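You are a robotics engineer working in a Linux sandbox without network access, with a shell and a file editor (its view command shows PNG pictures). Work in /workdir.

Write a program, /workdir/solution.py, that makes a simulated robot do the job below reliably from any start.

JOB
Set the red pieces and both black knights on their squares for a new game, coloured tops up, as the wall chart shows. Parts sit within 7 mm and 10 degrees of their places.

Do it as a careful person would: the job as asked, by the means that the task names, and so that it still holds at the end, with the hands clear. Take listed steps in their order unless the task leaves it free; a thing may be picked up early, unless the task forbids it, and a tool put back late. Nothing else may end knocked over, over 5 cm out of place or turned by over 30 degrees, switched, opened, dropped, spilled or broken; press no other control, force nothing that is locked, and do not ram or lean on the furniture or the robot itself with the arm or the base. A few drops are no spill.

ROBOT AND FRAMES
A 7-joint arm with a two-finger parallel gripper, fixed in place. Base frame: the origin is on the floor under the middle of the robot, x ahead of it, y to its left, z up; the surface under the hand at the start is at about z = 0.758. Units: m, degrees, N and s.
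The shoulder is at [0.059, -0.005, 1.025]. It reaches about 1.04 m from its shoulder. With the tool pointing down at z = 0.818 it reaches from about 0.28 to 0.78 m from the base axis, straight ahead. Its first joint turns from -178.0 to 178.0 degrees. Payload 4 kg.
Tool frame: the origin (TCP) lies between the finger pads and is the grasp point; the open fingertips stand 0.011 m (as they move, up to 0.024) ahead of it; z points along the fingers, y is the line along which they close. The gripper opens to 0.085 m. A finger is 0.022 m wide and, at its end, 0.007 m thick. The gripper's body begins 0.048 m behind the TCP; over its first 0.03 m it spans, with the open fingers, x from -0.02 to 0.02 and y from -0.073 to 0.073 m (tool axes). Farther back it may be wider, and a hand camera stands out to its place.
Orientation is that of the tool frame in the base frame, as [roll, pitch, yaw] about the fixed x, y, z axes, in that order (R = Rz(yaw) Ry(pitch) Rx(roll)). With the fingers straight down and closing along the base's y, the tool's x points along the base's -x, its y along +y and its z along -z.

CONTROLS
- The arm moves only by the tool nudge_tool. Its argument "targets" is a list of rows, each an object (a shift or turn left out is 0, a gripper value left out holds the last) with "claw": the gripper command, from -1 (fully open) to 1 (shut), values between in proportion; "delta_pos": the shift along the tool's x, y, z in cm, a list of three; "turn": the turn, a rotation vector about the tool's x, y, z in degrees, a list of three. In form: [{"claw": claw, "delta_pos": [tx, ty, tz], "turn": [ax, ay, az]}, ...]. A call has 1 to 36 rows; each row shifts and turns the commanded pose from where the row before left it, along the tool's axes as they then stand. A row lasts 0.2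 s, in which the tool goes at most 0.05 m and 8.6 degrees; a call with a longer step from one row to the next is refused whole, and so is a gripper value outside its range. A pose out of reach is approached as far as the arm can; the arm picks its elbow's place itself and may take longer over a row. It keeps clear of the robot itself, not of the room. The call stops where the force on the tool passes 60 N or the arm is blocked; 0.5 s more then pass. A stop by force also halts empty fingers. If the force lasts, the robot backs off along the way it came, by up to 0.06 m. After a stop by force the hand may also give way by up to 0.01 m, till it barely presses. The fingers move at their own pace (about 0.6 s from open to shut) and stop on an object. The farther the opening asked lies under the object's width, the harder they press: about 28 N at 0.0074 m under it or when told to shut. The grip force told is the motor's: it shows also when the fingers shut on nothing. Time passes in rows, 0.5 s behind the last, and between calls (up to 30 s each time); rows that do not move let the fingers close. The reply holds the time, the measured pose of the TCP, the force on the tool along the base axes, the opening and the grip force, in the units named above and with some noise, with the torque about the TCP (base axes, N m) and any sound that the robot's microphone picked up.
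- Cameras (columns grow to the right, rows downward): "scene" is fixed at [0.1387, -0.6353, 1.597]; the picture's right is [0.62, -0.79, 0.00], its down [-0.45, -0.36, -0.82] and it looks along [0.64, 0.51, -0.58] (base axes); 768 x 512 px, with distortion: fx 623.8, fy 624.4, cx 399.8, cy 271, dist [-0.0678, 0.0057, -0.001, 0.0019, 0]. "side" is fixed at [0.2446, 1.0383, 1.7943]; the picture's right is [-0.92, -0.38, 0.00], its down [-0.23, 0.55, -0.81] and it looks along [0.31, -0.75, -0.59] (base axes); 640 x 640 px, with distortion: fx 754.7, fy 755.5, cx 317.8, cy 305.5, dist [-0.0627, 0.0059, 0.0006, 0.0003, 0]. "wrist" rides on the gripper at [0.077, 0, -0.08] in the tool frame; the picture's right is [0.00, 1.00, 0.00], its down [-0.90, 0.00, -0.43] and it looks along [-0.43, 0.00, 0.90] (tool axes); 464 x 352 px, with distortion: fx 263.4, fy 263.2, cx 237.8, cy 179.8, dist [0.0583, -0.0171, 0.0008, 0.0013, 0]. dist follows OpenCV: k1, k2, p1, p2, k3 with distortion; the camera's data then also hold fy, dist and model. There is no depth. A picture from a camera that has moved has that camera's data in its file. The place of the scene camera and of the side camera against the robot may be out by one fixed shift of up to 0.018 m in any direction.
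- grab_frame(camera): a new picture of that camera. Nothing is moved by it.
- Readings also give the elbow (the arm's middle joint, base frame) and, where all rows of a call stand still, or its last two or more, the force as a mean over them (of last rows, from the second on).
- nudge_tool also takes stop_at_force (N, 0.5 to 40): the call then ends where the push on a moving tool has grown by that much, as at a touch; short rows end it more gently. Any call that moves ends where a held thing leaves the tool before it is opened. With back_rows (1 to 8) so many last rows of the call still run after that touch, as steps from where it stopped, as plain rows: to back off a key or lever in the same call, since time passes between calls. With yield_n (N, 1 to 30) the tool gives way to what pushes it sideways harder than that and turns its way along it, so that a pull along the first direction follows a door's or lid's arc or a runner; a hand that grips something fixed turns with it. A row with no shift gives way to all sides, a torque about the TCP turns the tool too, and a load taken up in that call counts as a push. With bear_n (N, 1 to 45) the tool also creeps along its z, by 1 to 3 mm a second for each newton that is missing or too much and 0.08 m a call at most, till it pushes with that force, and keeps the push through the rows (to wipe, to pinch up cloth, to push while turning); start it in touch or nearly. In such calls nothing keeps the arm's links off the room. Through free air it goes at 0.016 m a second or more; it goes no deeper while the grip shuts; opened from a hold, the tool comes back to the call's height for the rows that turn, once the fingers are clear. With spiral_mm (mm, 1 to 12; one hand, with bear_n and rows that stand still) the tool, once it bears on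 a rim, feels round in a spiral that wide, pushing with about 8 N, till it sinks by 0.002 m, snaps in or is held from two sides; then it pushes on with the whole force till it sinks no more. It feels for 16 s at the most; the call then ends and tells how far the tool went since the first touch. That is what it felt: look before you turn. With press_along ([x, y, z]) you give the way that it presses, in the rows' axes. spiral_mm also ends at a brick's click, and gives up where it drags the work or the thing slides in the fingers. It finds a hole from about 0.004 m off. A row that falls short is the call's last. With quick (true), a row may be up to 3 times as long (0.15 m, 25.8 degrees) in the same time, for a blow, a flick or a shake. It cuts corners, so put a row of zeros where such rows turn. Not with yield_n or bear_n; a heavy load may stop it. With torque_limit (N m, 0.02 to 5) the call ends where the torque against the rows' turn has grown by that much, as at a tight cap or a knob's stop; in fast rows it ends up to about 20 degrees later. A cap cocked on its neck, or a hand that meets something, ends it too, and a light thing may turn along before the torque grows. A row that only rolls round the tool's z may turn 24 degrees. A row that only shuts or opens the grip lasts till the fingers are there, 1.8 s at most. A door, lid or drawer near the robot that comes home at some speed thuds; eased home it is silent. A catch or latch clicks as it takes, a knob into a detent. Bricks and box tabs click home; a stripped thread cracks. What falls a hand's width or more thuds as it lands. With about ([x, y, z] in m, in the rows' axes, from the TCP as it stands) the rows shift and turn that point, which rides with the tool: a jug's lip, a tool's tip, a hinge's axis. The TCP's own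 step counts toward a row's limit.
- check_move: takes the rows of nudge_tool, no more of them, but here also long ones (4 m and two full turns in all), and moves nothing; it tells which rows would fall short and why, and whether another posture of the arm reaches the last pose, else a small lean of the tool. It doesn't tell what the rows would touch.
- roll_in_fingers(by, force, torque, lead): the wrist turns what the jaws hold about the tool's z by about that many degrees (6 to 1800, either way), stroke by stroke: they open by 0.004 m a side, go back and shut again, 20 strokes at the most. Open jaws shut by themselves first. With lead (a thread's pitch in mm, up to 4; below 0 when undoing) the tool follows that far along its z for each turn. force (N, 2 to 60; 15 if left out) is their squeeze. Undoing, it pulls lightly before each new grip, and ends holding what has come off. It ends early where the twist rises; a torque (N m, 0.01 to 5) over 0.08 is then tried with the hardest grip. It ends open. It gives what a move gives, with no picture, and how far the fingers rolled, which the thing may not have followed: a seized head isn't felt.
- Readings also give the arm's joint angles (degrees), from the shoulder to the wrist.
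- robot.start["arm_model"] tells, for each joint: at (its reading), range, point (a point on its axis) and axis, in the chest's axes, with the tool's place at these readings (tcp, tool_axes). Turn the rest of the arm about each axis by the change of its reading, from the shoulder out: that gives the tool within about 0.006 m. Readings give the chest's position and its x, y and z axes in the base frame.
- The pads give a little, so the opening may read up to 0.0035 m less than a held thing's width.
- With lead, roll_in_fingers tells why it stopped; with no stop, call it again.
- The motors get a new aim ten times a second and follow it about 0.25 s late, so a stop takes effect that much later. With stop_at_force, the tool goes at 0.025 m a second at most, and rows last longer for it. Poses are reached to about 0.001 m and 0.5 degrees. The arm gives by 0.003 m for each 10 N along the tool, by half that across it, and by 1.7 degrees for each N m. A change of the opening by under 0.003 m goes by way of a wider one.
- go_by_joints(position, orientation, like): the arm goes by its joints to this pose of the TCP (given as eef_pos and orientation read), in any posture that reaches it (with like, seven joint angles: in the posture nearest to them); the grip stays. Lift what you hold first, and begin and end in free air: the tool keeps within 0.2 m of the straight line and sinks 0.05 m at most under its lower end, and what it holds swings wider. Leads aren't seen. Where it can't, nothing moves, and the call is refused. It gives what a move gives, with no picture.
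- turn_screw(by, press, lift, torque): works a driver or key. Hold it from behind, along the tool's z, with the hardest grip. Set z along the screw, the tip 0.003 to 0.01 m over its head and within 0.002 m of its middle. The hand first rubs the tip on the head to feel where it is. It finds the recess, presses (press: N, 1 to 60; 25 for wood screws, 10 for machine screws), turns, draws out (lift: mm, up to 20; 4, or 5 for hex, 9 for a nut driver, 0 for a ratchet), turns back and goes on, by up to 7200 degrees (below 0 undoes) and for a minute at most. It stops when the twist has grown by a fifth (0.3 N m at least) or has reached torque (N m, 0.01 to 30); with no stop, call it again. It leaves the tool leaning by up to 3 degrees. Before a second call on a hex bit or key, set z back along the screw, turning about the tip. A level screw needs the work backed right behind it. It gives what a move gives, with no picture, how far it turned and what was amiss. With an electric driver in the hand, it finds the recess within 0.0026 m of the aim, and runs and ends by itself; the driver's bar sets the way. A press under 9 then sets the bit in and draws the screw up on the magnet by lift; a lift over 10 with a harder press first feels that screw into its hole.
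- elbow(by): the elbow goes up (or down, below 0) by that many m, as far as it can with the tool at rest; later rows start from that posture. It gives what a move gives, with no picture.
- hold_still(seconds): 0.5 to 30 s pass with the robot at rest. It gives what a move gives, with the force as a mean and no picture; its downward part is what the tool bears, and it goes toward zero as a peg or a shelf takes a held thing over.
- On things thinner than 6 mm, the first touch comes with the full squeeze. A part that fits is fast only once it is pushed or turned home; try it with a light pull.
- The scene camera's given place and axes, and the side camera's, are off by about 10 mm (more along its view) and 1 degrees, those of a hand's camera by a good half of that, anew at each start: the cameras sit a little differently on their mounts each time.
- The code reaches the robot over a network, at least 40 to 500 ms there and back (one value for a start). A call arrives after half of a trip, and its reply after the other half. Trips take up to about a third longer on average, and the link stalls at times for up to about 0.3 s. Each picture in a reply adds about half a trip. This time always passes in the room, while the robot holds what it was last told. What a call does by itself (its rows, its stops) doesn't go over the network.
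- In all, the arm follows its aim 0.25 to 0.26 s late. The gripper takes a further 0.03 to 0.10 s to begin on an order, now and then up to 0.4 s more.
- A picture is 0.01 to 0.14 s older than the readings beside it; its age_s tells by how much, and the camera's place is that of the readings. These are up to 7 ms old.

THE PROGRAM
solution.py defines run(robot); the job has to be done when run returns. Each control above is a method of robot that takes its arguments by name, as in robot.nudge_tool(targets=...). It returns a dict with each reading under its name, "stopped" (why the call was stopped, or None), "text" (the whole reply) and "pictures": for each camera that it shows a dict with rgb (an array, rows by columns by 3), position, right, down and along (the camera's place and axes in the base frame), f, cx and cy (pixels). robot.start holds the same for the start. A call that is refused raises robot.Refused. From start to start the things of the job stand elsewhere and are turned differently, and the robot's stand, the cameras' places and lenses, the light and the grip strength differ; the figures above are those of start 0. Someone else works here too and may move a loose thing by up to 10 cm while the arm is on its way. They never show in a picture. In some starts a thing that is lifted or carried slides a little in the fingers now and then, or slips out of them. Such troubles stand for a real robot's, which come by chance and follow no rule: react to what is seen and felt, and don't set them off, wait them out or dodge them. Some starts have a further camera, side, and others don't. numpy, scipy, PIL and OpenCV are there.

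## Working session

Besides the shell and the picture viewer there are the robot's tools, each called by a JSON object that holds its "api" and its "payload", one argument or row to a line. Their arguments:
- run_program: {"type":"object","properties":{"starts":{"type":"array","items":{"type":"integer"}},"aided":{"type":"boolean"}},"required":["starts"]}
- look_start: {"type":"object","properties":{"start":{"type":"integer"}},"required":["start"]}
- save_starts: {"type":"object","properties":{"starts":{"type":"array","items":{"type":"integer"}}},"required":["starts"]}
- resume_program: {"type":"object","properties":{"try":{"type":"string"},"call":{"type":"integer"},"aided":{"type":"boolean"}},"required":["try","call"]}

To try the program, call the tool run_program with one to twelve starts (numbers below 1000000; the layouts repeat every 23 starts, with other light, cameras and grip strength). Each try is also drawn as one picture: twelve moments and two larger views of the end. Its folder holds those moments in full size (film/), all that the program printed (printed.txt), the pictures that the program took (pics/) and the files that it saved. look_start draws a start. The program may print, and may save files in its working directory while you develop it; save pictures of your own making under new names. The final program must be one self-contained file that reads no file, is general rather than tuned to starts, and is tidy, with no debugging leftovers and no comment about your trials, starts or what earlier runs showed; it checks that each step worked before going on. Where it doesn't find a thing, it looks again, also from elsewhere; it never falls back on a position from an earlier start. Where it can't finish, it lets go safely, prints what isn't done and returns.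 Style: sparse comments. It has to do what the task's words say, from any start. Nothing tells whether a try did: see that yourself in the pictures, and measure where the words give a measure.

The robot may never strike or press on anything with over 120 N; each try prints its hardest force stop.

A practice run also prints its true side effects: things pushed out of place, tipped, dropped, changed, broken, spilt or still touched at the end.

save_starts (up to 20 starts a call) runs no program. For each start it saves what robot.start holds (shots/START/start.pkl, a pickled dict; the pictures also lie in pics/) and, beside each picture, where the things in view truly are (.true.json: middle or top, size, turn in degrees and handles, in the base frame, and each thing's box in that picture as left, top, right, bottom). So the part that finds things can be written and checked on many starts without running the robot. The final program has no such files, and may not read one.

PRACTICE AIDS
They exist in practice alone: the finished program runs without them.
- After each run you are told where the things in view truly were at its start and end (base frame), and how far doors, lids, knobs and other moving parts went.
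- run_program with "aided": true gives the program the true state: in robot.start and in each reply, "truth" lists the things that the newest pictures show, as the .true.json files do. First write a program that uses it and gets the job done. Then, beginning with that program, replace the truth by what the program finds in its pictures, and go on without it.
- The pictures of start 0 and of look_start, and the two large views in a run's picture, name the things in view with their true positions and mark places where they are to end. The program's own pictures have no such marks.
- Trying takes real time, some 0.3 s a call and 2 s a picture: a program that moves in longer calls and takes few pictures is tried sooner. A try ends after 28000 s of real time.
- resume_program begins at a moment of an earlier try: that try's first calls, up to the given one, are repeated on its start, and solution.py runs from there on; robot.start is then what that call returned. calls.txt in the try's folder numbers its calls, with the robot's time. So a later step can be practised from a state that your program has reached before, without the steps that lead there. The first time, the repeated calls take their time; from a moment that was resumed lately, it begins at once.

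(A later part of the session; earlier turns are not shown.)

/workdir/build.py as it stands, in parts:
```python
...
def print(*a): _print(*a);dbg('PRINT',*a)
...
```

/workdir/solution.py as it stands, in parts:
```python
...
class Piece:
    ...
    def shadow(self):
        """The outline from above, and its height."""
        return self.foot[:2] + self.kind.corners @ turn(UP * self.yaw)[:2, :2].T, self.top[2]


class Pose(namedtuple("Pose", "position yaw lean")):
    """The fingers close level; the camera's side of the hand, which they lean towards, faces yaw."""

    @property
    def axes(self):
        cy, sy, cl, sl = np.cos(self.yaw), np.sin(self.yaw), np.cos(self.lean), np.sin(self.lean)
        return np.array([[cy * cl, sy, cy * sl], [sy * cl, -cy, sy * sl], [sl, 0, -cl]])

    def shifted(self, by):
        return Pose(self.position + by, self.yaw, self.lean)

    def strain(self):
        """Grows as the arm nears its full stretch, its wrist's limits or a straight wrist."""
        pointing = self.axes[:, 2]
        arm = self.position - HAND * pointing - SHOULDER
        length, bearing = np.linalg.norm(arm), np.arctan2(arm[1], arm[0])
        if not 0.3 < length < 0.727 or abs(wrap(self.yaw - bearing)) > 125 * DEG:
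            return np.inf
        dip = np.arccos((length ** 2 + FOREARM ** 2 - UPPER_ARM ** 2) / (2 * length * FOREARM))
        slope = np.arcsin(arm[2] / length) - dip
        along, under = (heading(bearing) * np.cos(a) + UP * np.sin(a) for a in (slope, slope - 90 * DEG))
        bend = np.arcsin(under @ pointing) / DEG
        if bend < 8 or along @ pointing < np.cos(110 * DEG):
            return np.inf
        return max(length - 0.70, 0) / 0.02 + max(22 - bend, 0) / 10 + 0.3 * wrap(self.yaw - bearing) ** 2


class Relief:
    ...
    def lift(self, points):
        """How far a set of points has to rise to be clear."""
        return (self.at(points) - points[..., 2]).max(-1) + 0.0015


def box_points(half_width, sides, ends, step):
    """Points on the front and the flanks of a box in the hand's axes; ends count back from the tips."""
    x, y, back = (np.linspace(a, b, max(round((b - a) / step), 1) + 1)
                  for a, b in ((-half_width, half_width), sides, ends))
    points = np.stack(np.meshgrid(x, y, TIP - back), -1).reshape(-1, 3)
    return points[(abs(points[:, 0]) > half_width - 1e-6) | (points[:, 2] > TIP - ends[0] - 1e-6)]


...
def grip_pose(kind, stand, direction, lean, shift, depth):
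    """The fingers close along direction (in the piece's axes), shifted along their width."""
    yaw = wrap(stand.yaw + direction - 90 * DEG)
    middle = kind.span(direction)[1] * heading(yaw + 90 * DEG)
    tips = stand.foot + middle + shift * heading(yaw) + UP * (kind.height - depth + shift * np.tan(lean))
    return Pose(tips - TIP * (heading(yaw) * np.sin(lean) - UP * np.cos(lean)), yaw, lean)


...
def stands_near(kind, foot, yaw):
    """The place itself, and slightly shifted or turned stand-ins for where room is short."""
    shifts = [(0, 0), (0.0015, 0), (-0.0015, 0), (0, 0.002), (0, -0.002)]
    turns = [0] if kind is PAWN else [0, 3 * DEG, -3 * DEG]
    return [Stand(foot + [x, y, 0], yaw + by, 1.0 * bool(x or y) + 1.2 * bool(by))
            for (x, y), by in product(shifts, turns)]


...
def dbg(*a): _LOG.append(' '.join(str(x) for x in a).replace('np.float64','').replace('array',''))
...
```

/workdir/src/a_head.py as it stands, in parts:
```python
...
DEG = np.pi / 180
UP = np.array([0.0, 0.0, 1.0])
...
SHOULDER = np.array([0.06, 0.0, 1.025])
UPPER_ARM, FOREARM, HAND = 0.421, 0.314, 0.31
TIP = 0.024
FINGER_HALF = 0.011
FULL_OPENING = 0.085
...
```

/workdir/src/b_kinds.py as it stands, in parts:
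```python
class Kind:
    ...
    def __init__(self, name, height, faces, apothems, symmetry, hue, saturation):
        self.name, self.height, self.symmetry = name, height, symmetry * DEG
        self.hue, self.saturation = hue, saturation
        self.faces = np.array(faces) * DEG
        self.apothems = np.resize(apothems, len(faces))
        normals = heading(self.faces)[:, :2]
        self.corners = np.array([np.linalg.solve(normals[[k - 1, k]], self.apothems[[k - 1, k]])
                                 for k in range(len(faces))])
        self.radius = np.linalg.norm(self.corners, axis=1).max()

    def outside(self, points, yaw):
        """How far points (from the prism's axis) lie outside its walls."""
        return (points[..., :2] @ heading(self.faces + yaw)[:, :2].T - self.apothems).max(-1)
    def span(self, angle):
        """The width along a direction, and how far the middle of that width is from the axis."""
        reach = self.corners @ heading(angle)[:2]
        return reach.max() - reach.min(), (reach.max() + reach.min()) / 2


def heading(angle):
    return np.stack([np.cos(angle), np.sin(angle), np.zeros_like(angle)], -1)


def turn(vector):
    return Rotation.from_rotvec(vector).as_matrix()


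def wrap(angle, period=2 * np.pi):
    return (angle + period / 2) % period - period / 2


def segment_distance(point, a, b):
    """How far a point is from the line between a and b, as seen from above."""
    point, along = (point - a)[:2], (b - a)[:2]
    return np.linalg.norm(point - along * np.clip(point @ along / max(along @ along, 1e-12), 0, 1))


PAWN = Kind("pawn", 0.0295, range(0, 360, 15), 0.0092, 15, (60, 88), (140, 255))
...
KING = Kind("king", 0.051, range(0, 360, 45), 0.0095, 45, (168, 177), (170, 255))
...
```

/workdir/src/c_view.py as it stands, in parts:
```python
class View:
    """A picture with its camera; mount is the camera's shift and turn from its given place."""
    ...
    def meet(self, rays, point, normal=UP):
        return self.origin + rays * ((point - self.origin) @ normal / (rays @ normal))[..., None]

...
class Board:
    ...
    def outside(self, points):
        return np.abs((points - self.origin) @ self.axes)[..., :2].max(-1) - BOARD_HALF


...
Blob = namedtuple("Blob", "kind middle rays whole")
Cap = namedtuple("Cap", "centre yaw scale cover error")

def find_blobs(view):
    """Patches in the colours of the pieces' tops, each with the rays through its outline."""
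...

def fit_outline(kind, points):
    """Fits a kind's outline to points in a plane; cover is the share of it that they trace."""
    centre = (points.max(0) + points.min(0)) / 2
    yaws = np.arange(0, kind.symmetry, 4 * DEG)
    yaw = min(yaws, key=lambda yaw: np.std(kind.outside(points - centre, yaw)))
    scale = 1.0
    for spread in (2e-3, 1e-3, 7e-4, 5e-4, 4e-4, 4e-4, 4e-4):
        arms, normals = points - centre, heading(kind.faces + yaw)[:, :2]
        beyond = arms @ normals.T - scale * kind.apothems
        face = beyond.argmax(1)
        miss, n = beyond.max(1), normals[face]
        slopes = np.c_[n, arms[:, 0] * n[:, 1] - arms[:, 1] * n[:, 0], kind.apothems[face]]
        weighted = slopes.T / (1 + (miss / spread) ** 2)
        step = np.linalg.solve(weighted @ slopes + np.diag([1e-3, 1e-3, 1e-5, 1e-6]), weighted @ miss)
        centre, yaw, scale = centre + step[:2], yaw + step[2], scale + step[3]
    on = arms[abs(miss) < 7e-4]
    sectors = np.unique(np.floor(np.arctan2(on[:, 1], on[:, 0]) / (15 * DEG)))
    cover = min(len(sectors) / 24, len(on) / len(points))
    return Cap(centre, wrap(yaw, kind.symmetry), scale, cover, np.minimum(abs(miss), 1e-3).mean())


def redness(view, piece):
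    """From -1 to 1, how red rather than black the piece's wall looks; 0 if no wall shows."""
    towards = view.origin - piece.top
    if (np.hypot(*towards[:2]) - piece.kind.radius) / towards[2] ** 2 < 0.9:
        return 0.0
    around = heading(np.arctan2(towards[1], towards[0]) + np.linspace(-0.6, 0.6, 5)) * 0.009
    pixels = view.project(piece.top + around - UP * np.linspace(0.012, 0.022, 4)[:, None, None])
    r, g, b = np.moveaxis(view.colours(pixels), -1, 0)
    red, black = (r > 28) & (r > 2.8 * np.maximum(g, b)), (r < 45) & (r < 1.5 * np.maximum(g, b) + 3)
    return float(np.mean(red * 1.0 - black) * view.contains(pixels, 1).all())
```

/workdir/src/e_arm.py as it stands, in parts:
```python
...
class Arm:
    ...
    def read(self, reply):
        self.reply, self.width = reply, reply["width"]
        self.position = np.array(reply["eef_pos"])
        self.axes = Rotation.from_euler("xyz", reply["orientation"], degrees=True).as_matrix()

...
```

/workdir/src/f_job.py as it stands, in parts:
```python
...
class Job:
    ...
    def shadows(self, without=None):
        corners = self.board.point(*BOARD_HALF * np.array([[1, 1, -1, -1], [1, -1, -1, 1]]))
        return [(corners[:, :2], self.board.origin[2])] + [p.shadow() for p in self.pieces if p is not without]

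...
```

View /workdir/v/b.png

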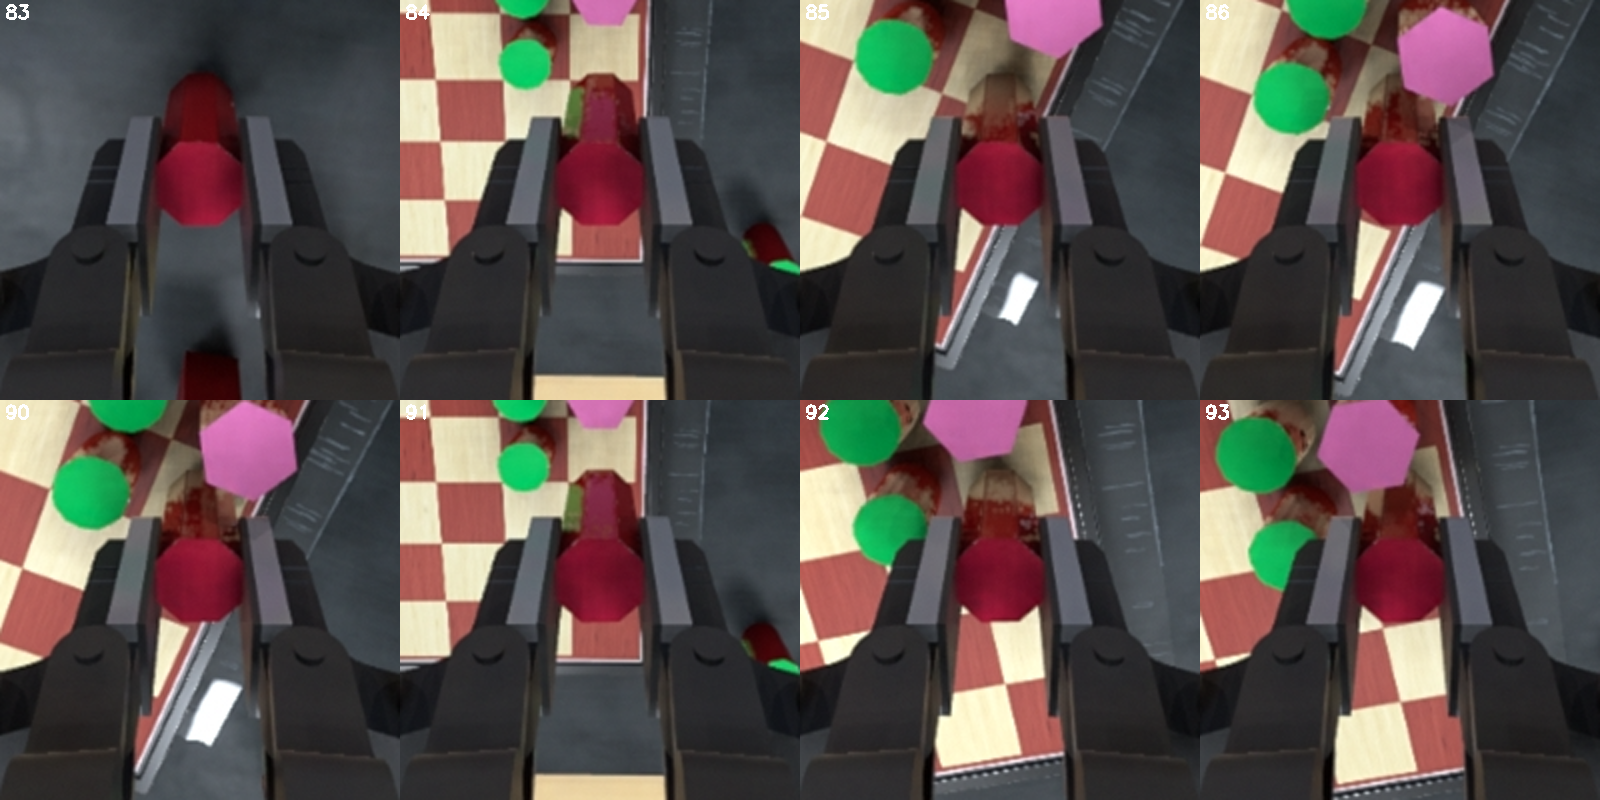

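View /workdir/v/a.png

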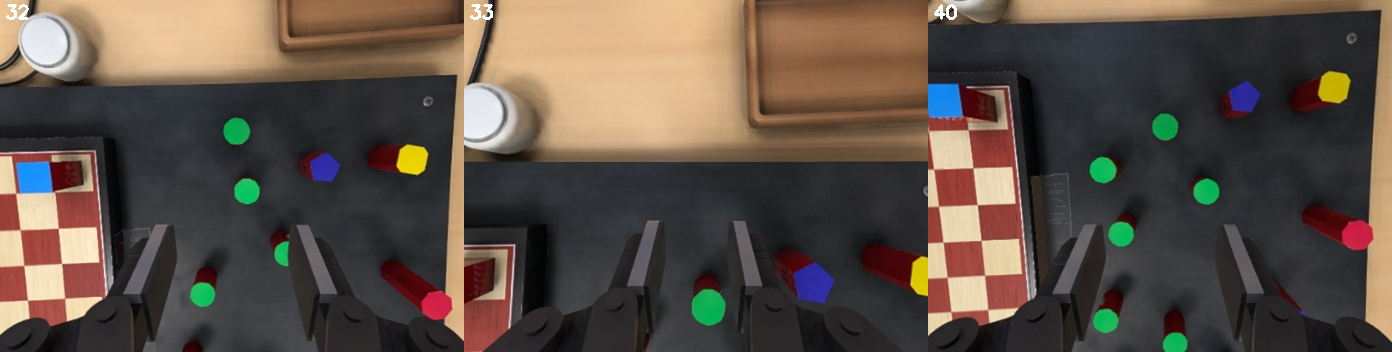

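```bash
cd /workdir && python3 - <<'E'
s=open('src/c_view.py').read()
i,j=s.index('def fit_outline'),s.index('def redness')
s=s[:i]+'''def fit_outline(kind, points):
    """Fits a kind's outline to a closed line in a plane, which reflections may add to and other things cut.

    cover is the share of the outline that the line traces, purity the share of the line that does so.
    """
    along = np.roll(points, -3, 0) - np.roll(points, 3, 0)
    inward = along[:, ::-1] * [-1, 1] / np.maximum(np.linalg.norm(along, axis=1, keepdims=True), 1e-9)
    votes = points + inward * np.sign(((points.mean(0) - points) * inward).sum()) * kind.apothems[0]
    weights = np.exp(-((votes[:, None] - votes) ** 2).sum(-1) / 0.005 ** 2)
    centre = np.average(votes, 0, weights[weights.sum(1).argmax()])
    yaw = min(np.arange(0, kind.symmetry, 4 * DEG),
              key=lambda yaw: np.minimum(abs(kind.outside(points - centre, yaw)), 0.002).sum())
    scale = 1.0
    for spread in (1.5e-3, 1e-3, 7e-4, 5e-4, 4e-4, 4e-4, 4e-4, 4e-4):
        arms, normals = points - centre, heading(kind.faces + yaw)[:, :2]
        beyond = arms @ normals.T - scale * kind.apothems
        face = beyond.argmax(1)
        miss, n = beyond.max(1), normals[face]
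        slopes = np.c_[n, arms[:, 0] * n[:, 1] - arms[:, 1] * n[:, 0], kind.apothems[face]]
        weighted = slopes.T / (1 + (miss / spread / 2) ** 2) ** 2
        step = np.linalg.solve(weighted @ slopes + np.diag([1e-3, 1e-3, 1e-5, 1e-6]), weighted @ miss)
        centre, yaw, scale = centre + step[:2], yaw + step[2], scale + step[3]
    on = arms[abs(miss) < 7e-4]
    sectors = np.unique(np.floor(np.arctan2(on[:, 1], on[:, 0]) / (15 * DEG)))
    return Cap(centre, wrap(yaw, kind.symmetry), scale, len(sectors) / 24, len(on) / len(points))


'''+s[j:]
s=s.replace('"centre yaw scale cover error"','"centre yaw scale cover purity"')
open('src/c_view.py','w').write(s)
E
cat > t3.py <<'E'
import pickle,glob,time,collections,sys
exec(''.join(open(f).read() for f in sorted(glob.glob('src/[abc]_*.py'))))
np.set_printoptions(precision=2,suppress=True,linewidth=170)
for d in sys.argv[1:]:
  L=pickle.load(open(d+'/log.pkl','rb'));m=L['mount'];B=Board(*L['board'])
  H=[];st=collections.defaultdict(list);bad=[]
  for k,(p,r,q,h) in enumerate(L['pics']):
    if k<8: continue
    v=View(p,m);R=Rotation.from_euler('xyz',r['orientation'],degrees=True).as_matrix();P=np.array(r['eef_pos'])
    for b in find_blobs(v):
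        c=(v.meet(b.middle,P,R[:,0])-P)@R
        if b.kind.name==h and abs(c[1])<.006 and -.025<c[2]<.04:
            z=B.origin[2]+b.kind.height
            if P[2]-z>0.03 or B.outside(P)>0.01: continue
            cap=fit_outline(b.kind,v.meet(b.rays,UP*z)[:,:2]);H.append((cap.scale,cap.cover,cap.purity))
        else:
            pts=v.meet(b.rays,UP*(B.origin[2]-.019+b.kind.height))
            if B.outside(v.meet(b.middle,UP*(B.origin[2]+b.kind.height)))<0: pts=v.meet(b.rays,UP*(B.origin[2]+b.kind.height))
            cap=fit_outline(b.kind,pts[:,:2])
            if min(cap.cover,cap.purity)>.85: st[b.kind.name].append(cap.scale)
  print(d,'held',len(H),np.percentile(H,[0,10,50,90,100],axis=0).T.round(2).tolist())
  print({k:(len(st[k]),np.percentile(st[k],[0,2,50,98,100]).round(3).tolist()) for k in st})
  if d.endswith('start0'):
    for k in (84,91):
      p,r,q,h=L['pics'][k];v=View(p,m)
      for b in find_blobs(v):
        if b.kind is KING: print(k,fit_outline(KING,v.meet(b.rays,UP*(r['eef_pos'][2]-.007))[:,:2]),r['eef_pos'])
E
time python3 t3.py runs/009_start{0,2}
```

```text
runs/009_start0 held 24 [[0.98, 0.99, 1.0, 1.01, 1.16], [0.88, 0.92, 1.0, 1.0, 1.0], [0.83, 0.85, 1.0, 1.0, 1.0]]
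{'pawn': (338, [0.579, 0.991, 1.012, 1.038, 1.05]), 'rook': (69, [0.985, 0.992, 1.011, 1.029, 1.032]), 'knight': (77, [0.995, 0.998, 1.009, 1.03, 1.034]), 'bishop': (84, [0.999, 1.001, 1.019, 1.047, 1.055]), 'queen': (46, [1.006, 1.007, 1.016, 1.027, 1.028]), 'king': (45, [0.998, 1.001, 1.014, 1.026, 1.028])}
84 Cap(centre=array([0.68, 0.1 ]), yaw=np.float64(0.008403080801852647), scale=np.float64(0.9918715919284602), cover=0.9166666666666666, purity=0.6566265060240963) [0.6803, 0.1015, 0.8946]
84 Cap(centre=array([0.66, 0.  ]), yaw=np.float64(0.22529738835210544), scale=np.float64(0.991910109547025), cover=0.20833333333333334, purity=0.68) [0.6803, 0.1015, 0.8946]
91 Cap(centre=array([0.69, 0.1 ]), yaw=np.float64(0.029059881253799325), scale=np.float64(1.0117614675785158), cover=1.0, purity=0.5560747663551402) [0.6819, 0.1001, 0.8967]
91 Cap(centre=array([0.66, 0.  ]), yaw=np.float64(0.35043437928026244), scale=np.float64(0.9924677810689139), cover=0.16666666666666666, purity=0.6666666666666666) [0.6819, 0.1001, 0.8967]
runs/009_start2 held 20 [[0.23, 0.97, 0.99, 1.0, 1.15], [0.67, 0.83, 1.0, 1.0, 1.0], [0.63, 0.83, 0.96, 1.0, 1.0]]
{'pawn': (313, [0.632, 0.986, 1.015, 1.043, 1.048]), 'rook': (66, [0.982, 0.984, 1.012, 1.028, 1.033]), 'knight': (73, [0.992, 0.999, 1.014, 1.037, 1.04]), 'bishop': (77, [0.98, 0.989, 1.023, 1.053, 1.057]), 'queen': (35, [1.007, 1.009, 1.02, 1.036, 1.044]), 'king': (42, [0.989, 1.002, 1.016, 1.033, 1.036])}
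real	0m15.555s
user	0m14.606s
sys	0m3.739s
```

```bash
cd /workdir && cat > src/d_plan.py <<'E'


@dataclass(eq=False)
class Piece:
    """foot is the middle of the base. A lying piece's yaw is the way its top points. votes is above 0 for red."""

    kind: Kind
    foot: np.ndarray
    yaw: float
    lying: bool = False
    votes: float = 0.0
    seen: int = 0

    @property
    def axis(self):
        return heading(self.yaw) if self.lying else UP

    @property
    def top(self):
        return self.foot + self.axis * self.kind.height

    @property
    def middle(self):
        return (self.foot + self.top) / 2

    @property
    def ground(self):
        return self.foot[2] - self.lying * self.kind.rest

    def shadow(self):
        """The outline from above, and its height."""
        if self.lying:
            side = heading(self.yaw + 90 * DEG) * self.kind.girth / 2
            outline = np.array([self.foot - side, self.foot + side, self.top + side, self.top - side])
            return outline[:, :2], self.ground + self.kind.span(self.kind.faces[0])[0]
        return self.foot[:2] + self.kind.corners @ turn(UP * self.yaw)[:2, :2].T, self.top[2]

    def gap_to(self, point):
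        return segment_distance(point, self.foot, self.top) - self.kind.rest


class Pose(namedtuple("Pose", "position yaw lean")):
    """The fingers close level; the camera's side of the hand, which they lean towards, faces yaw."""

    @property
    def axes(self):
        cy, sy, cl, sl = np.cos(self.yaw), np.sin(self.yaw), np.cos(self.lean), np.sin(self.lean)
        return np.array([[cy * cl, sy, cy * sl], [sy * cl, -cy, sy * sl], [sl, 0, -cl]])

    def shifted(self, by):
        return Pose(self.position + by, self.yaw, self.lean)

    def strain(self):
        """Grows as the arm nears its full stretch, its wrist's limits or a straight wrist."""
        pointing = self.axes[:, 2]
        arm = self.position - HAND * pointing - SHOULDER
        length, bearing = np.linalg.norm(arm), np.arctan2(arm[1], arm[0])
        if not 0.3 < length < 0.727 or abs(self.yaw - bearing) > 125 * DEG:
            return np.inf
        dip = np.arccos((length ** 2 + FOREARM ** 2 - UPPER_ARM ** 2) / (2 * length * FOREARM))
        slope = np.arcsin(arm[2] / length) - dip
        along, under = (heading(bearing) * np.cos(a) + UP * np.sin(a) for a in (slope, slope - 90 * DEG))
        bend = np.arcsin(under @ pointing) / DEG
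        if bend < 8 or along @ pointing < np.cos(110 * DEG):
            return np.inf
        return max(length - 0.70, 0) / 0.02 + max(22 - bend, 0) / 10 + 0.3 * (self.yaw - bearing) ** 2

    def working_strain(self):
        return max(self.strain(), self.shifted(UP * 0.06).strain())


def pose_at(tips, yaw, lean):
    return Pose(tips - TIP * (heading(yaw) * np.sin(lean) - UP * np.cos(lean)), wrap(yaw), lean)


class Relief:
    """A map of heights, with every thing widened by a margin. The first shadow is the known floor."""

    CELL, UNKNOWN_HEIGHT = 0.0005, 0.05

    def __init__(self, shadows, margin):
        known, floor = shadows[0]
        self.corner = known.min(0) - 0.002
        self.size = np.ceil((known.max(0) + 0.002 - self.corner) / self.CELL).astype(int)
        heights = np.full(self.size[::-1], floor + self.UNKNOWN_HEIGHT, np.float32)
        for outline, z in sorted(shadows, key=lambda shadow: shadow[1]):
            cells = np.round((outline - self.corner) / self.CELL * 16).astype(np.int32)
            cv2.fillConvexPoly(heights, cells, float(z), shift=4)
        size = 2 * round(margin / self.CELL) + 1
        self.heights = cv2.dilate(heights, cv2.getStructuringElement(cv2.MORPH_ELLIPSE, (size, size)))

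    def at(self, points):
        cells = np.clip(np.round((points[..., :2] - self.corner) / self.CELL).astype(int), 0, self.size - 1)
        return self.heights[cells[..., 1], cells[..., 0]]

    def lift(self, points):
        """How far a set of points has to rise to be clear."""
        return (self.at(points) - points[..., 2]).max(-1) + 0.0015

    def admits_hand(self, pose, opening):
        return self.lift(pose.position + hand_points(opening) @ pose.axes.T) <= 0

    def admits_piece(self, piece):
        outline = piece.shadow()[0]
        shares = np.linspace(0, 1, 4)[:, None, None]
        return self.at(outline + shares * (np.roll(outline, 1, 0) - outline)).max() < piece.ground + 0.003


def box_points(half_width, sides, ends, step):
    """Points on the front and the flanks of a box in the hand's axes; ends count back from the tips."""
    x, y, back = (np.linspace(a, b, max(round((b - a) / step), 1) + 1)
                  for a, b in ((-half_width, half_width), sides, ends))
    points = np.stack(np.meshgrid(x, y, TIP - back), -1).reshape(-1, 3)
    return points[(abs(points[:, 0]) > half_width - 1e-6) | (points[:, 2] > TIP - ends[0] - 1e-6)]


FINGER = np.concatenate([box_points(FINGER_HALF, (0, 0.0073), (0, 0.04), 0.0037),
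                         box_points(0.0075, (0.0108, 0.0145), (0.006, 0.042), 0.0037),
                         box_points(0.015, (0, 0.032), (0.04, 0.066), 0.01),
                         box_points(0.02, (0, 0.056), (0.066, 0.125), 0.014)])
BODY = np.concatenate([box_points(0.024, (-0.018, 0.018), (0.085, 0.135), 0.016) + [0.085, 0, 0],
                       box_points(0.055, (-0.045, 0.045), (0.125, 0.28), 0.018)])


def hand_points(opening):
    finger = FINGER + [0, opening / 2, 0]
    return np.concatenate([finger, finger * [1, -1, 1], BODY])


Goal = namedtuple("Goal", "piece cost")
Grip = namedtuple("Grip", "pick place goal width gap release_gap cost")

LEANS = np.arange(0, 36, 5) * DEG
SHIFTS = np.arange(-0.006, 0.0061, 0.002)
DEPTHS = np.array([0.020, 0.017, 0.014, 0.012, 0.010, 0.008, 0.0065, 0.005])
DEPTH_COSTS = np.array([0, 0.3, 0.8, 1.4, 2.2, 3.5, 5, 8])
MARGINS = np.array([0.005, 0.0035, 0.0025, 0.0015])
MARGIN_COSTS = np.array([0, 0.6, 1.8, 5])
PICK_GAPS = np.array([0.005, 0.004, 0.003, 0.002])
RELEASE_GAPS = np.array([0.003, 0.0025, 0.002, 0.002])


def grip_pose(piece, direction, lean, shift, depth):
    """The fingers close along direction (in the piece's axes), shifted along their width."""
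    yaw = piece.yaw + direction - 90 * DEG
    middle = piece.kind.span(direction)[1] * heading(yaw + 90 * DEG)
    return pose_at(piece.top + middle + shift * (heading(yaw) + UP * np.tan(lean)) - UP * depth, yaw, lean)


def rate_grips(goals, directions, reliefs, gaps, placing):
    """The cost of every grip by lean, shift and depth, and the goal, direction and margin that give it."""
    shape = (len(LEANS), len(SHIFTS), len(DEPTHS))
    best, choice = np.full(shape, np.inf), np.zeros(shape + (3,), int)
    hands = [hand_points(goals[0].piece.kind.span(directions[0])[0] + 2 * gap) for gap in gaps]
    for g, goal in enumerate(goals):
        margins = [m for m, relief in enumerate(reliefs) if not placing or relief.admits_piece(goal.piece)]
        for (d, direction), (i, lean) in product(enumerate(directions), enumerate(LEANS)):
            pose = grip_pose(goal.piece, direction, lean, 0, 0)
            strain = pose.working_strain()
            along = SHIFTS[:, None, None] * (heading(pose.yaw) + UP * np.tan(lean))
            for m in margins:
                cost = goal.cost + strain + MARGIN_COSTS[m]
                if cost < best[i].max():
                    deepest = -reliefs[m].lift(pose.position + hands[m] @ pose.axes.T + along)
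                    better = (deepest[:, None] >= DEPTHS) & (cost < best[i])
                    best[i][better], choice[i][better] = cost, (g, d, m)
    return best, choice


def plan_grip(piece, goals, shadows):
    """The best grip that both takes a standing piece and sets it on one of the goals; None if there is none."""
    kind, reliefs = piece.kind, [Relief(shadows, margin) for margin in MARGINS]
    lean, shift, depth = np.meshgrid(LEANS, SHIFTS, DEPTHS, indexing="ij")
    held = np.minimum(depth, (FINGER_HALF + shift / np.cos(lean)) / np.maximum(np.sin(lean), 1e-3))
    own = np.interp(-held, -DEPTHS, DEPTH_COSTS) + (abs(lean - 12 * DEG) / (22 * DEG)) ** 2 + (shift / 0.005) ** 2
    grips = []
    for first in np.unique(np.round(np.r_[kind.faces, kind.faces + np.pi] / DEG) % round(kind.symmetry / DEG)):
        directions = np.arange(first * DEG, 2 * np.pi - 1e-6, kind.symmetry)
        width = kind.span(directions[0])[0]
        pick, picks = rate_grips([Goal(piece, 0)], directions, reliefs, PICK_GAPS, False)
        if pick.min() == np.inf:
            continue
        place, places = rate_grips(goals, directions, reliefs, RELEASE_GAPS, True)
        total = pick + place + own + (width - 2 * kind.rest) / 0.003
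        at = np.unravel_index(total.argmin(), total.shape)
        if total[at] < np.inf:
            (_, d0, m0), (g, d1, m1), how = picks[at], places[at], (lean[at], shift[at], depth[at])
            goal = goals[g].piece
            grips.append(Grip(grip_pose(piece, directions[d0], *how), grip_pose(goal, directions[d1], *how),
                              goal, width, PICK_GAPS[m0], RELEASE_GAPS[m1], total[at]))
    return min(grips, key=lambda grip: grip.cost, default=None)


def goals_near(kind, foot, yaw):
    """The place itself, and slightly shifted or turned stand-ins for where room is short."""
    shifts = [(0, 0), (0.0015, 0), (-0.0015, 0), (0, 0.002), (0, -0.002)]
    turns = [0] if kind is PAWN else [0, 3 * DEG, -3 * DEG]
    return [Goal(Piece(kind, foot + [x, y, 0], yaw + by), 1.0 * bool(x or y) + 1.2 * bool(by))
            for (x, y), by in product(shifts, turns)]


class Raising:
    """Plans how to stand a fallen piece up on a free spot, by turning the hand a right angle about its jaws.

    Where no such turn is in reach, the piece is first laid on a free spot from which one is.
    """

    # The hand's yaw from the way the top points, its lean, and the tips' shift along their width.
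    TURNING = [(0, lean * DEG, 0) for lean in (-25, -30, -35)] + [(np.pi, lean * DEG, 0) for lean in (55, 60, 65)]
    CARRYING = list(product(np.arange(4) * 90 * DEG, np.array([0, 15, 30]) * DEG, (0, -0.006, 0.006)))
    YAWS = np.arange(-180, 180, 20) * DEG

    def __init__(self, kind, spots, shadows):
        self.kind, self.spots = kind, spots
        self.reliefs = [Relief(shadows, margin) for margin in MARGINS]
        self.landings = {hold: self.landing(hold) for hold in self.TURNING}

    def straddle(self, piece, hold):
        """The pose and the width of a hold with the tips just over the ground."""
        turned, lean, shift = hold
        tips = piece.top - 0.017 * piece.axis if hold in self.TURNING else piece.middle
        tips = np.r_[tips[:2], piece.ground + 0.0025 + FINGER_HALF * abs(np.sin(lean))]
        width = self.kind.height if abs(np.sin(turned)) > 0.5 else self.kind.girth
        return pose_at(tips + shift * heading(piece.yaw + turned), piece.yaw + turned, lean), width

    def rate(self, pose, width):
        """A pose's cost and the gap that each finger can keep there."""
        strain = pose.working_strain()
        for relief, gap, cost in zip(self.reliefs, (0.007, 0.005, 0.004, 0.003), MARGIN_COSTS):
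            if strain < np.inf and relief.admits_hand(pose, width + 2 * gap):
                return strain + cost, gap
        return np.inf, 0.0

    def landing(self, hold):
        """The cost, gap, pose and goal of the best way to set down what was taken with a turning hold."""
        lying = Piece(self.kind, np.zeros(3), 0.0, True)
        pick, width = self.straddle(lying, hold)
        foot = -pick.position @ pick.axes
        options = []
        for spot, yaw in product(self.spots, self.YAWS):
            place = Pose(spot, yaw, pick.lean + np.cos(hold[0]) * 90 * DEG)
            place = place.shifted(-place.axes @ foot)
            options.append((*self.rate(place, width), place, Piece(self.kind, spot, yaw)))
        return min(options, key=lambda option: option[0])

    def turning(self, piece):
        grips = []
        for hold, (landing_cost, release_gap, place, goal) in self.landings.items():
            pick, width = self.straddle(piece, hold)
            cost, gap = self.rate(pick, width)
            grips.append(Grip(pick, place, goal, width, gap, release_gap, cost + landing_cost))
        return min(grips, key=lambda grip: grip.cost)

    def carrying(self, piece):
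        goals = [Piece(self.kind, spot + UP * self.kind.rest - heading(yaw) * self.kind.height / 2, yaw, True)
                 for spot, yaw in product(self.spots, self.YAWS)]
        goals = [Goal(goal, self.turning(goal).cost) for goal in goals if self.reliefs[0].admits_piece(goal)]
        goals = sorted(goals, key=lambda goal: goal.cost)[:30]
        for hold in self.CARRYING:
            pick, width = self.straddle(piece, hold)
            cost, gap = self.rate(pick, width)
            cost += abs(hold[2]) / 0.003 + (width > self.kind.girth)
            for goal in goals if cost < np.inf else ():
                place = self.straddle(goal.piece, hold)[0]
                place_cost, release_gap = self.rate(place, width)
                yield Grip(pick, place, goal.piece, width, gap, release_gap, cost + place_cost + goal.cost)

    def plan(self, piece):
        grip = self.turning(piece)
        if grip.cost > 6:
            grip = min([grip._replace(cost=grip.cost - 4), *self.carrying(piece)], key=lambda grip: grip.cost)
        return grip if grip.cost < np.inf else None
E
python3 - <<'E'
s=open('/workdir/src/b_kinds.py').read()
s=s.replace('''        self.radius = np.linalg.norm(self.corners, axis=1).max()
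''','''        self.radius = np.linalg.norm(self.corners, axis=1).max()
        # The axis's height and the width when it lies on a face.
        self.rest, self.girth = self.apothems[0], self.span(self.faces[0] + 90 * DEG)[0]
''')
open('/workdir/src/b_kinds.py','w').write(s)
s=open('/workdir/src/c_view.py').read()
s=s.replace("votes = points + inward * np.sign(((points.mean(0) - points) * inward).sum()) * kind.apothems[0]","votes = points + inward * np.sign(((points.mean(0) - points) * inward).sum()) * kind.rest")
open('/workdir/src/c_view.py','w').write(s)
E
cat > src/e_arm.py <<'E'


class Mishap(Exception):
    """A step didn't go as planned."""


class Arm:
    def __init__(self, robot):
        self.robot, self.opening = robot, FULL_OPENING
        self.read(robot.start)
        self.adopt_reading()

    def read(self, reply):
        self.reply, self.width = reply, reply["width"]
        self.position = np.array(reply["eef_pos"])
        self.axes = Rotation.from_euler("xyz", reply["orientation"], degrees=True).as_matrix()

    def adopt_reading(self):
        lean = np.arctan2(self.axes[2, 0], -self.axes[2, 2])
        self.pose = Pose(self.position, np.arctan2(self.axes[0, 1], -self.axes[1, 1]), lean)
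        self.command = self.position, self.axes

    def is_wound(self):
        _, _, swivel, _, roll, bend, _ = self.reply["joint angles"]
        return abs(swivel) > 70 or abs(roll) > 90 or bend < 5

    def unwind(self):
        """Takes up the posture with the camera on the far side, where the wrist can turn both ways."""
        for side in (0.0, 0.15, -0.15):
            pose = Pose(np.array([0.5, side, 1.0]), 0.0, 10 * DEG)
            angles = Rotation.from_matrix(pose.axes).as_euler("xyz", degrees=True)
            try:
                self.read(self.robot.go_by_joints(position=pose.position.tolist(), orientation=angles.tolist(),
                                                  like=[0, 15, 0, 98, 0, 57, 0]))
            except self.robot.Refused:
                continue
            self.adopt_reading()
            if np.linalg.norm(self.position - pose.position) < 0.02:
                return
        raise Mishap("the arm didn't reach its working posture")

    def line(self, start, end, step):
        count = int(max(np.linalg.norm(end.position - start.position) / step,
                        np.hypot(end.yaw - start.yaw, end.lean - start.lean) / (7 * DEG))) + 1
        return [Pose(*(a + (b - a) * k / count for a, b in zip(start, end))) for k in range(1, count + 1)]

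    def follow(self, poses, **options):
        """One row for each pose; returns why the robot stopped, if it did."""
        for first in range(0, len(poses), 36):
            (position, axes), rows = self.command, []
            for pose in poses[first:first + 36]:
                rotation = Rotation.from_matrix(axes.T @ pose.axes).as_rotvec(degrees=True)
                rows.append({"claw": float(np.clip(1 - 2 * self.opening / FULL_OPENING, -1, 1)),
                             "delta_pos": (100 * (pose.position - position) @ axes).round(4).tolist(),
                             "turn": rotation.round(4).tolist()})
                position, axes = pose.position, pose.axes
            try:
                self.read(self.robot.nudge_tool(targets=rows, **options))
            except self.robot.Refused as refusal:
                self.adopt_reading()
                raise Mishap(f"a move was refused: {refusal}")
            miss, twist = self.position - position, Rotation.from_matrix(axes.T @ self.axes).as_rotvec()
            dbg("   rows", len(rows), "miss", miss * 1000, twist / DEG, "w", self.width, "j", self.reply["joint angles"], self.reply["stopped"] or "", [self.reply[k] for k in self.reply if "reach" in k or "sound" in k or "hear" in k] or "")  #DBG
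            if self.reply["stopped"] or np.linalg.norm(miss) > 0.008 or np.linalg.norm(twist) > 3 * DEG:
                self.adopt_reading()
                return self.reply["stopped"] or "the arm fell short"
            # The hand ends a little off the commanded pose, so a reading corrects that only in part.
            trust = 0.3 if np.linalg.norm(miss) < 0.0025 else 0.8
            self.pose, self.command = pose, (position + trust * miss, axes @ turn(0.3 * twist))
        return None

    def move(self, *legs):
        """Goes through (pose, step per row) legs, resting at each corner and at the end."""
        poses = [self.pose]
        for pose, step in legs:
            poses += self.line(poses[-1], pose, step) + [pose]
        stop = self.follow(poses[1:] + poses[-1:])
        if stop:
            raise Mishap(stop)

    def settle(self, within):
        """Corrects the pose just reached until it is that near to the one asked for."""
        for _ in range(3):
            if np.linalg.norm(self.position - self.pose.position) < within:
                return
            self.command = (self.command[0] + self.position) / 2, self.command[1]
            self.move((self.pose, 0.005))

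    def rest(self, rows=2):
        self.follow([self.pose] * rows)

    def set_opening(self, opening):
        self.opening = opening
        self.rest(4)

    def descend(self, pose, feel=0.0):
        """Goes down to a pose, and by feel beyond it, until it meets something; tells whether it did."""
        near = pose.shifted(UP * (0.007 if feel else 0.004))
        poses = self.line(self.pose, near, 0.005) if self.pose.position[2] > near.position[2] else [self.pose]
        poses += self.line(poses[-1], pose.shifted(-UP * feel), 0.0011 if feel else 0.0021)
        stop = self.follow(poses + poses[-1:], stop_at_force=3.5)
        if stop and "force" not in stop:
            raise Mishap(stop)
        return bool(stop)
E
grep -h "stopped" runs/009_start*/dbg.txt | sed 's/.*stopped in row [0-9]*//' | sort | uniq -c | cut -c1-300; python3 - <<'E'
import pickle
L=pickle.load(open('/workdir/runs/009_start0/log.pkl','rb'))
print(L['pics'][16][1].keys());print(L['pics'][16][1]['text'][:900])
E
```

```text
     88 : the force on the tool changed by as much as was asked; the commanded pose now lies on the row's line, as far along as the tool got 
dict_keys(['stopped', 'text', 'time_s', 'eef_pos', 'orientation', 'ft_force', 'mean force', 'wrist_torque', 'width', 'finger_force', 'joint angles', 'elbow', "joints allow a turn about the tool's z of", 'chest position', 'chest axes'])
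time_s: 59.8
eef_pos: [0.6083, 0.378, 0.8089]
orientation: [179.9, -20.0, 10.6]
ft_force: [-0.4, 0.2, 0.1]
mean force: [-0.11, 0.2, 0.13]
wrist_torque: [-0.03, -0.01, 0.02]
width: 0.0199
finger_force: 23.1
joint angles: [40.4, 50.2, 2.9, 77.8, 12.6, 35.0, -37.5]
elbow: [0.3096, 0.2029, 1.2949]
joints allow a turn about the tool's z of: [190.0, -250.0]
chest position: [0.0001, -0.0, 1.0248]
chest axes: [[1.0, 0.0, 0.0], [0.0, 1.0, 0.0], [0.0, 0.0, 1.0]]
```

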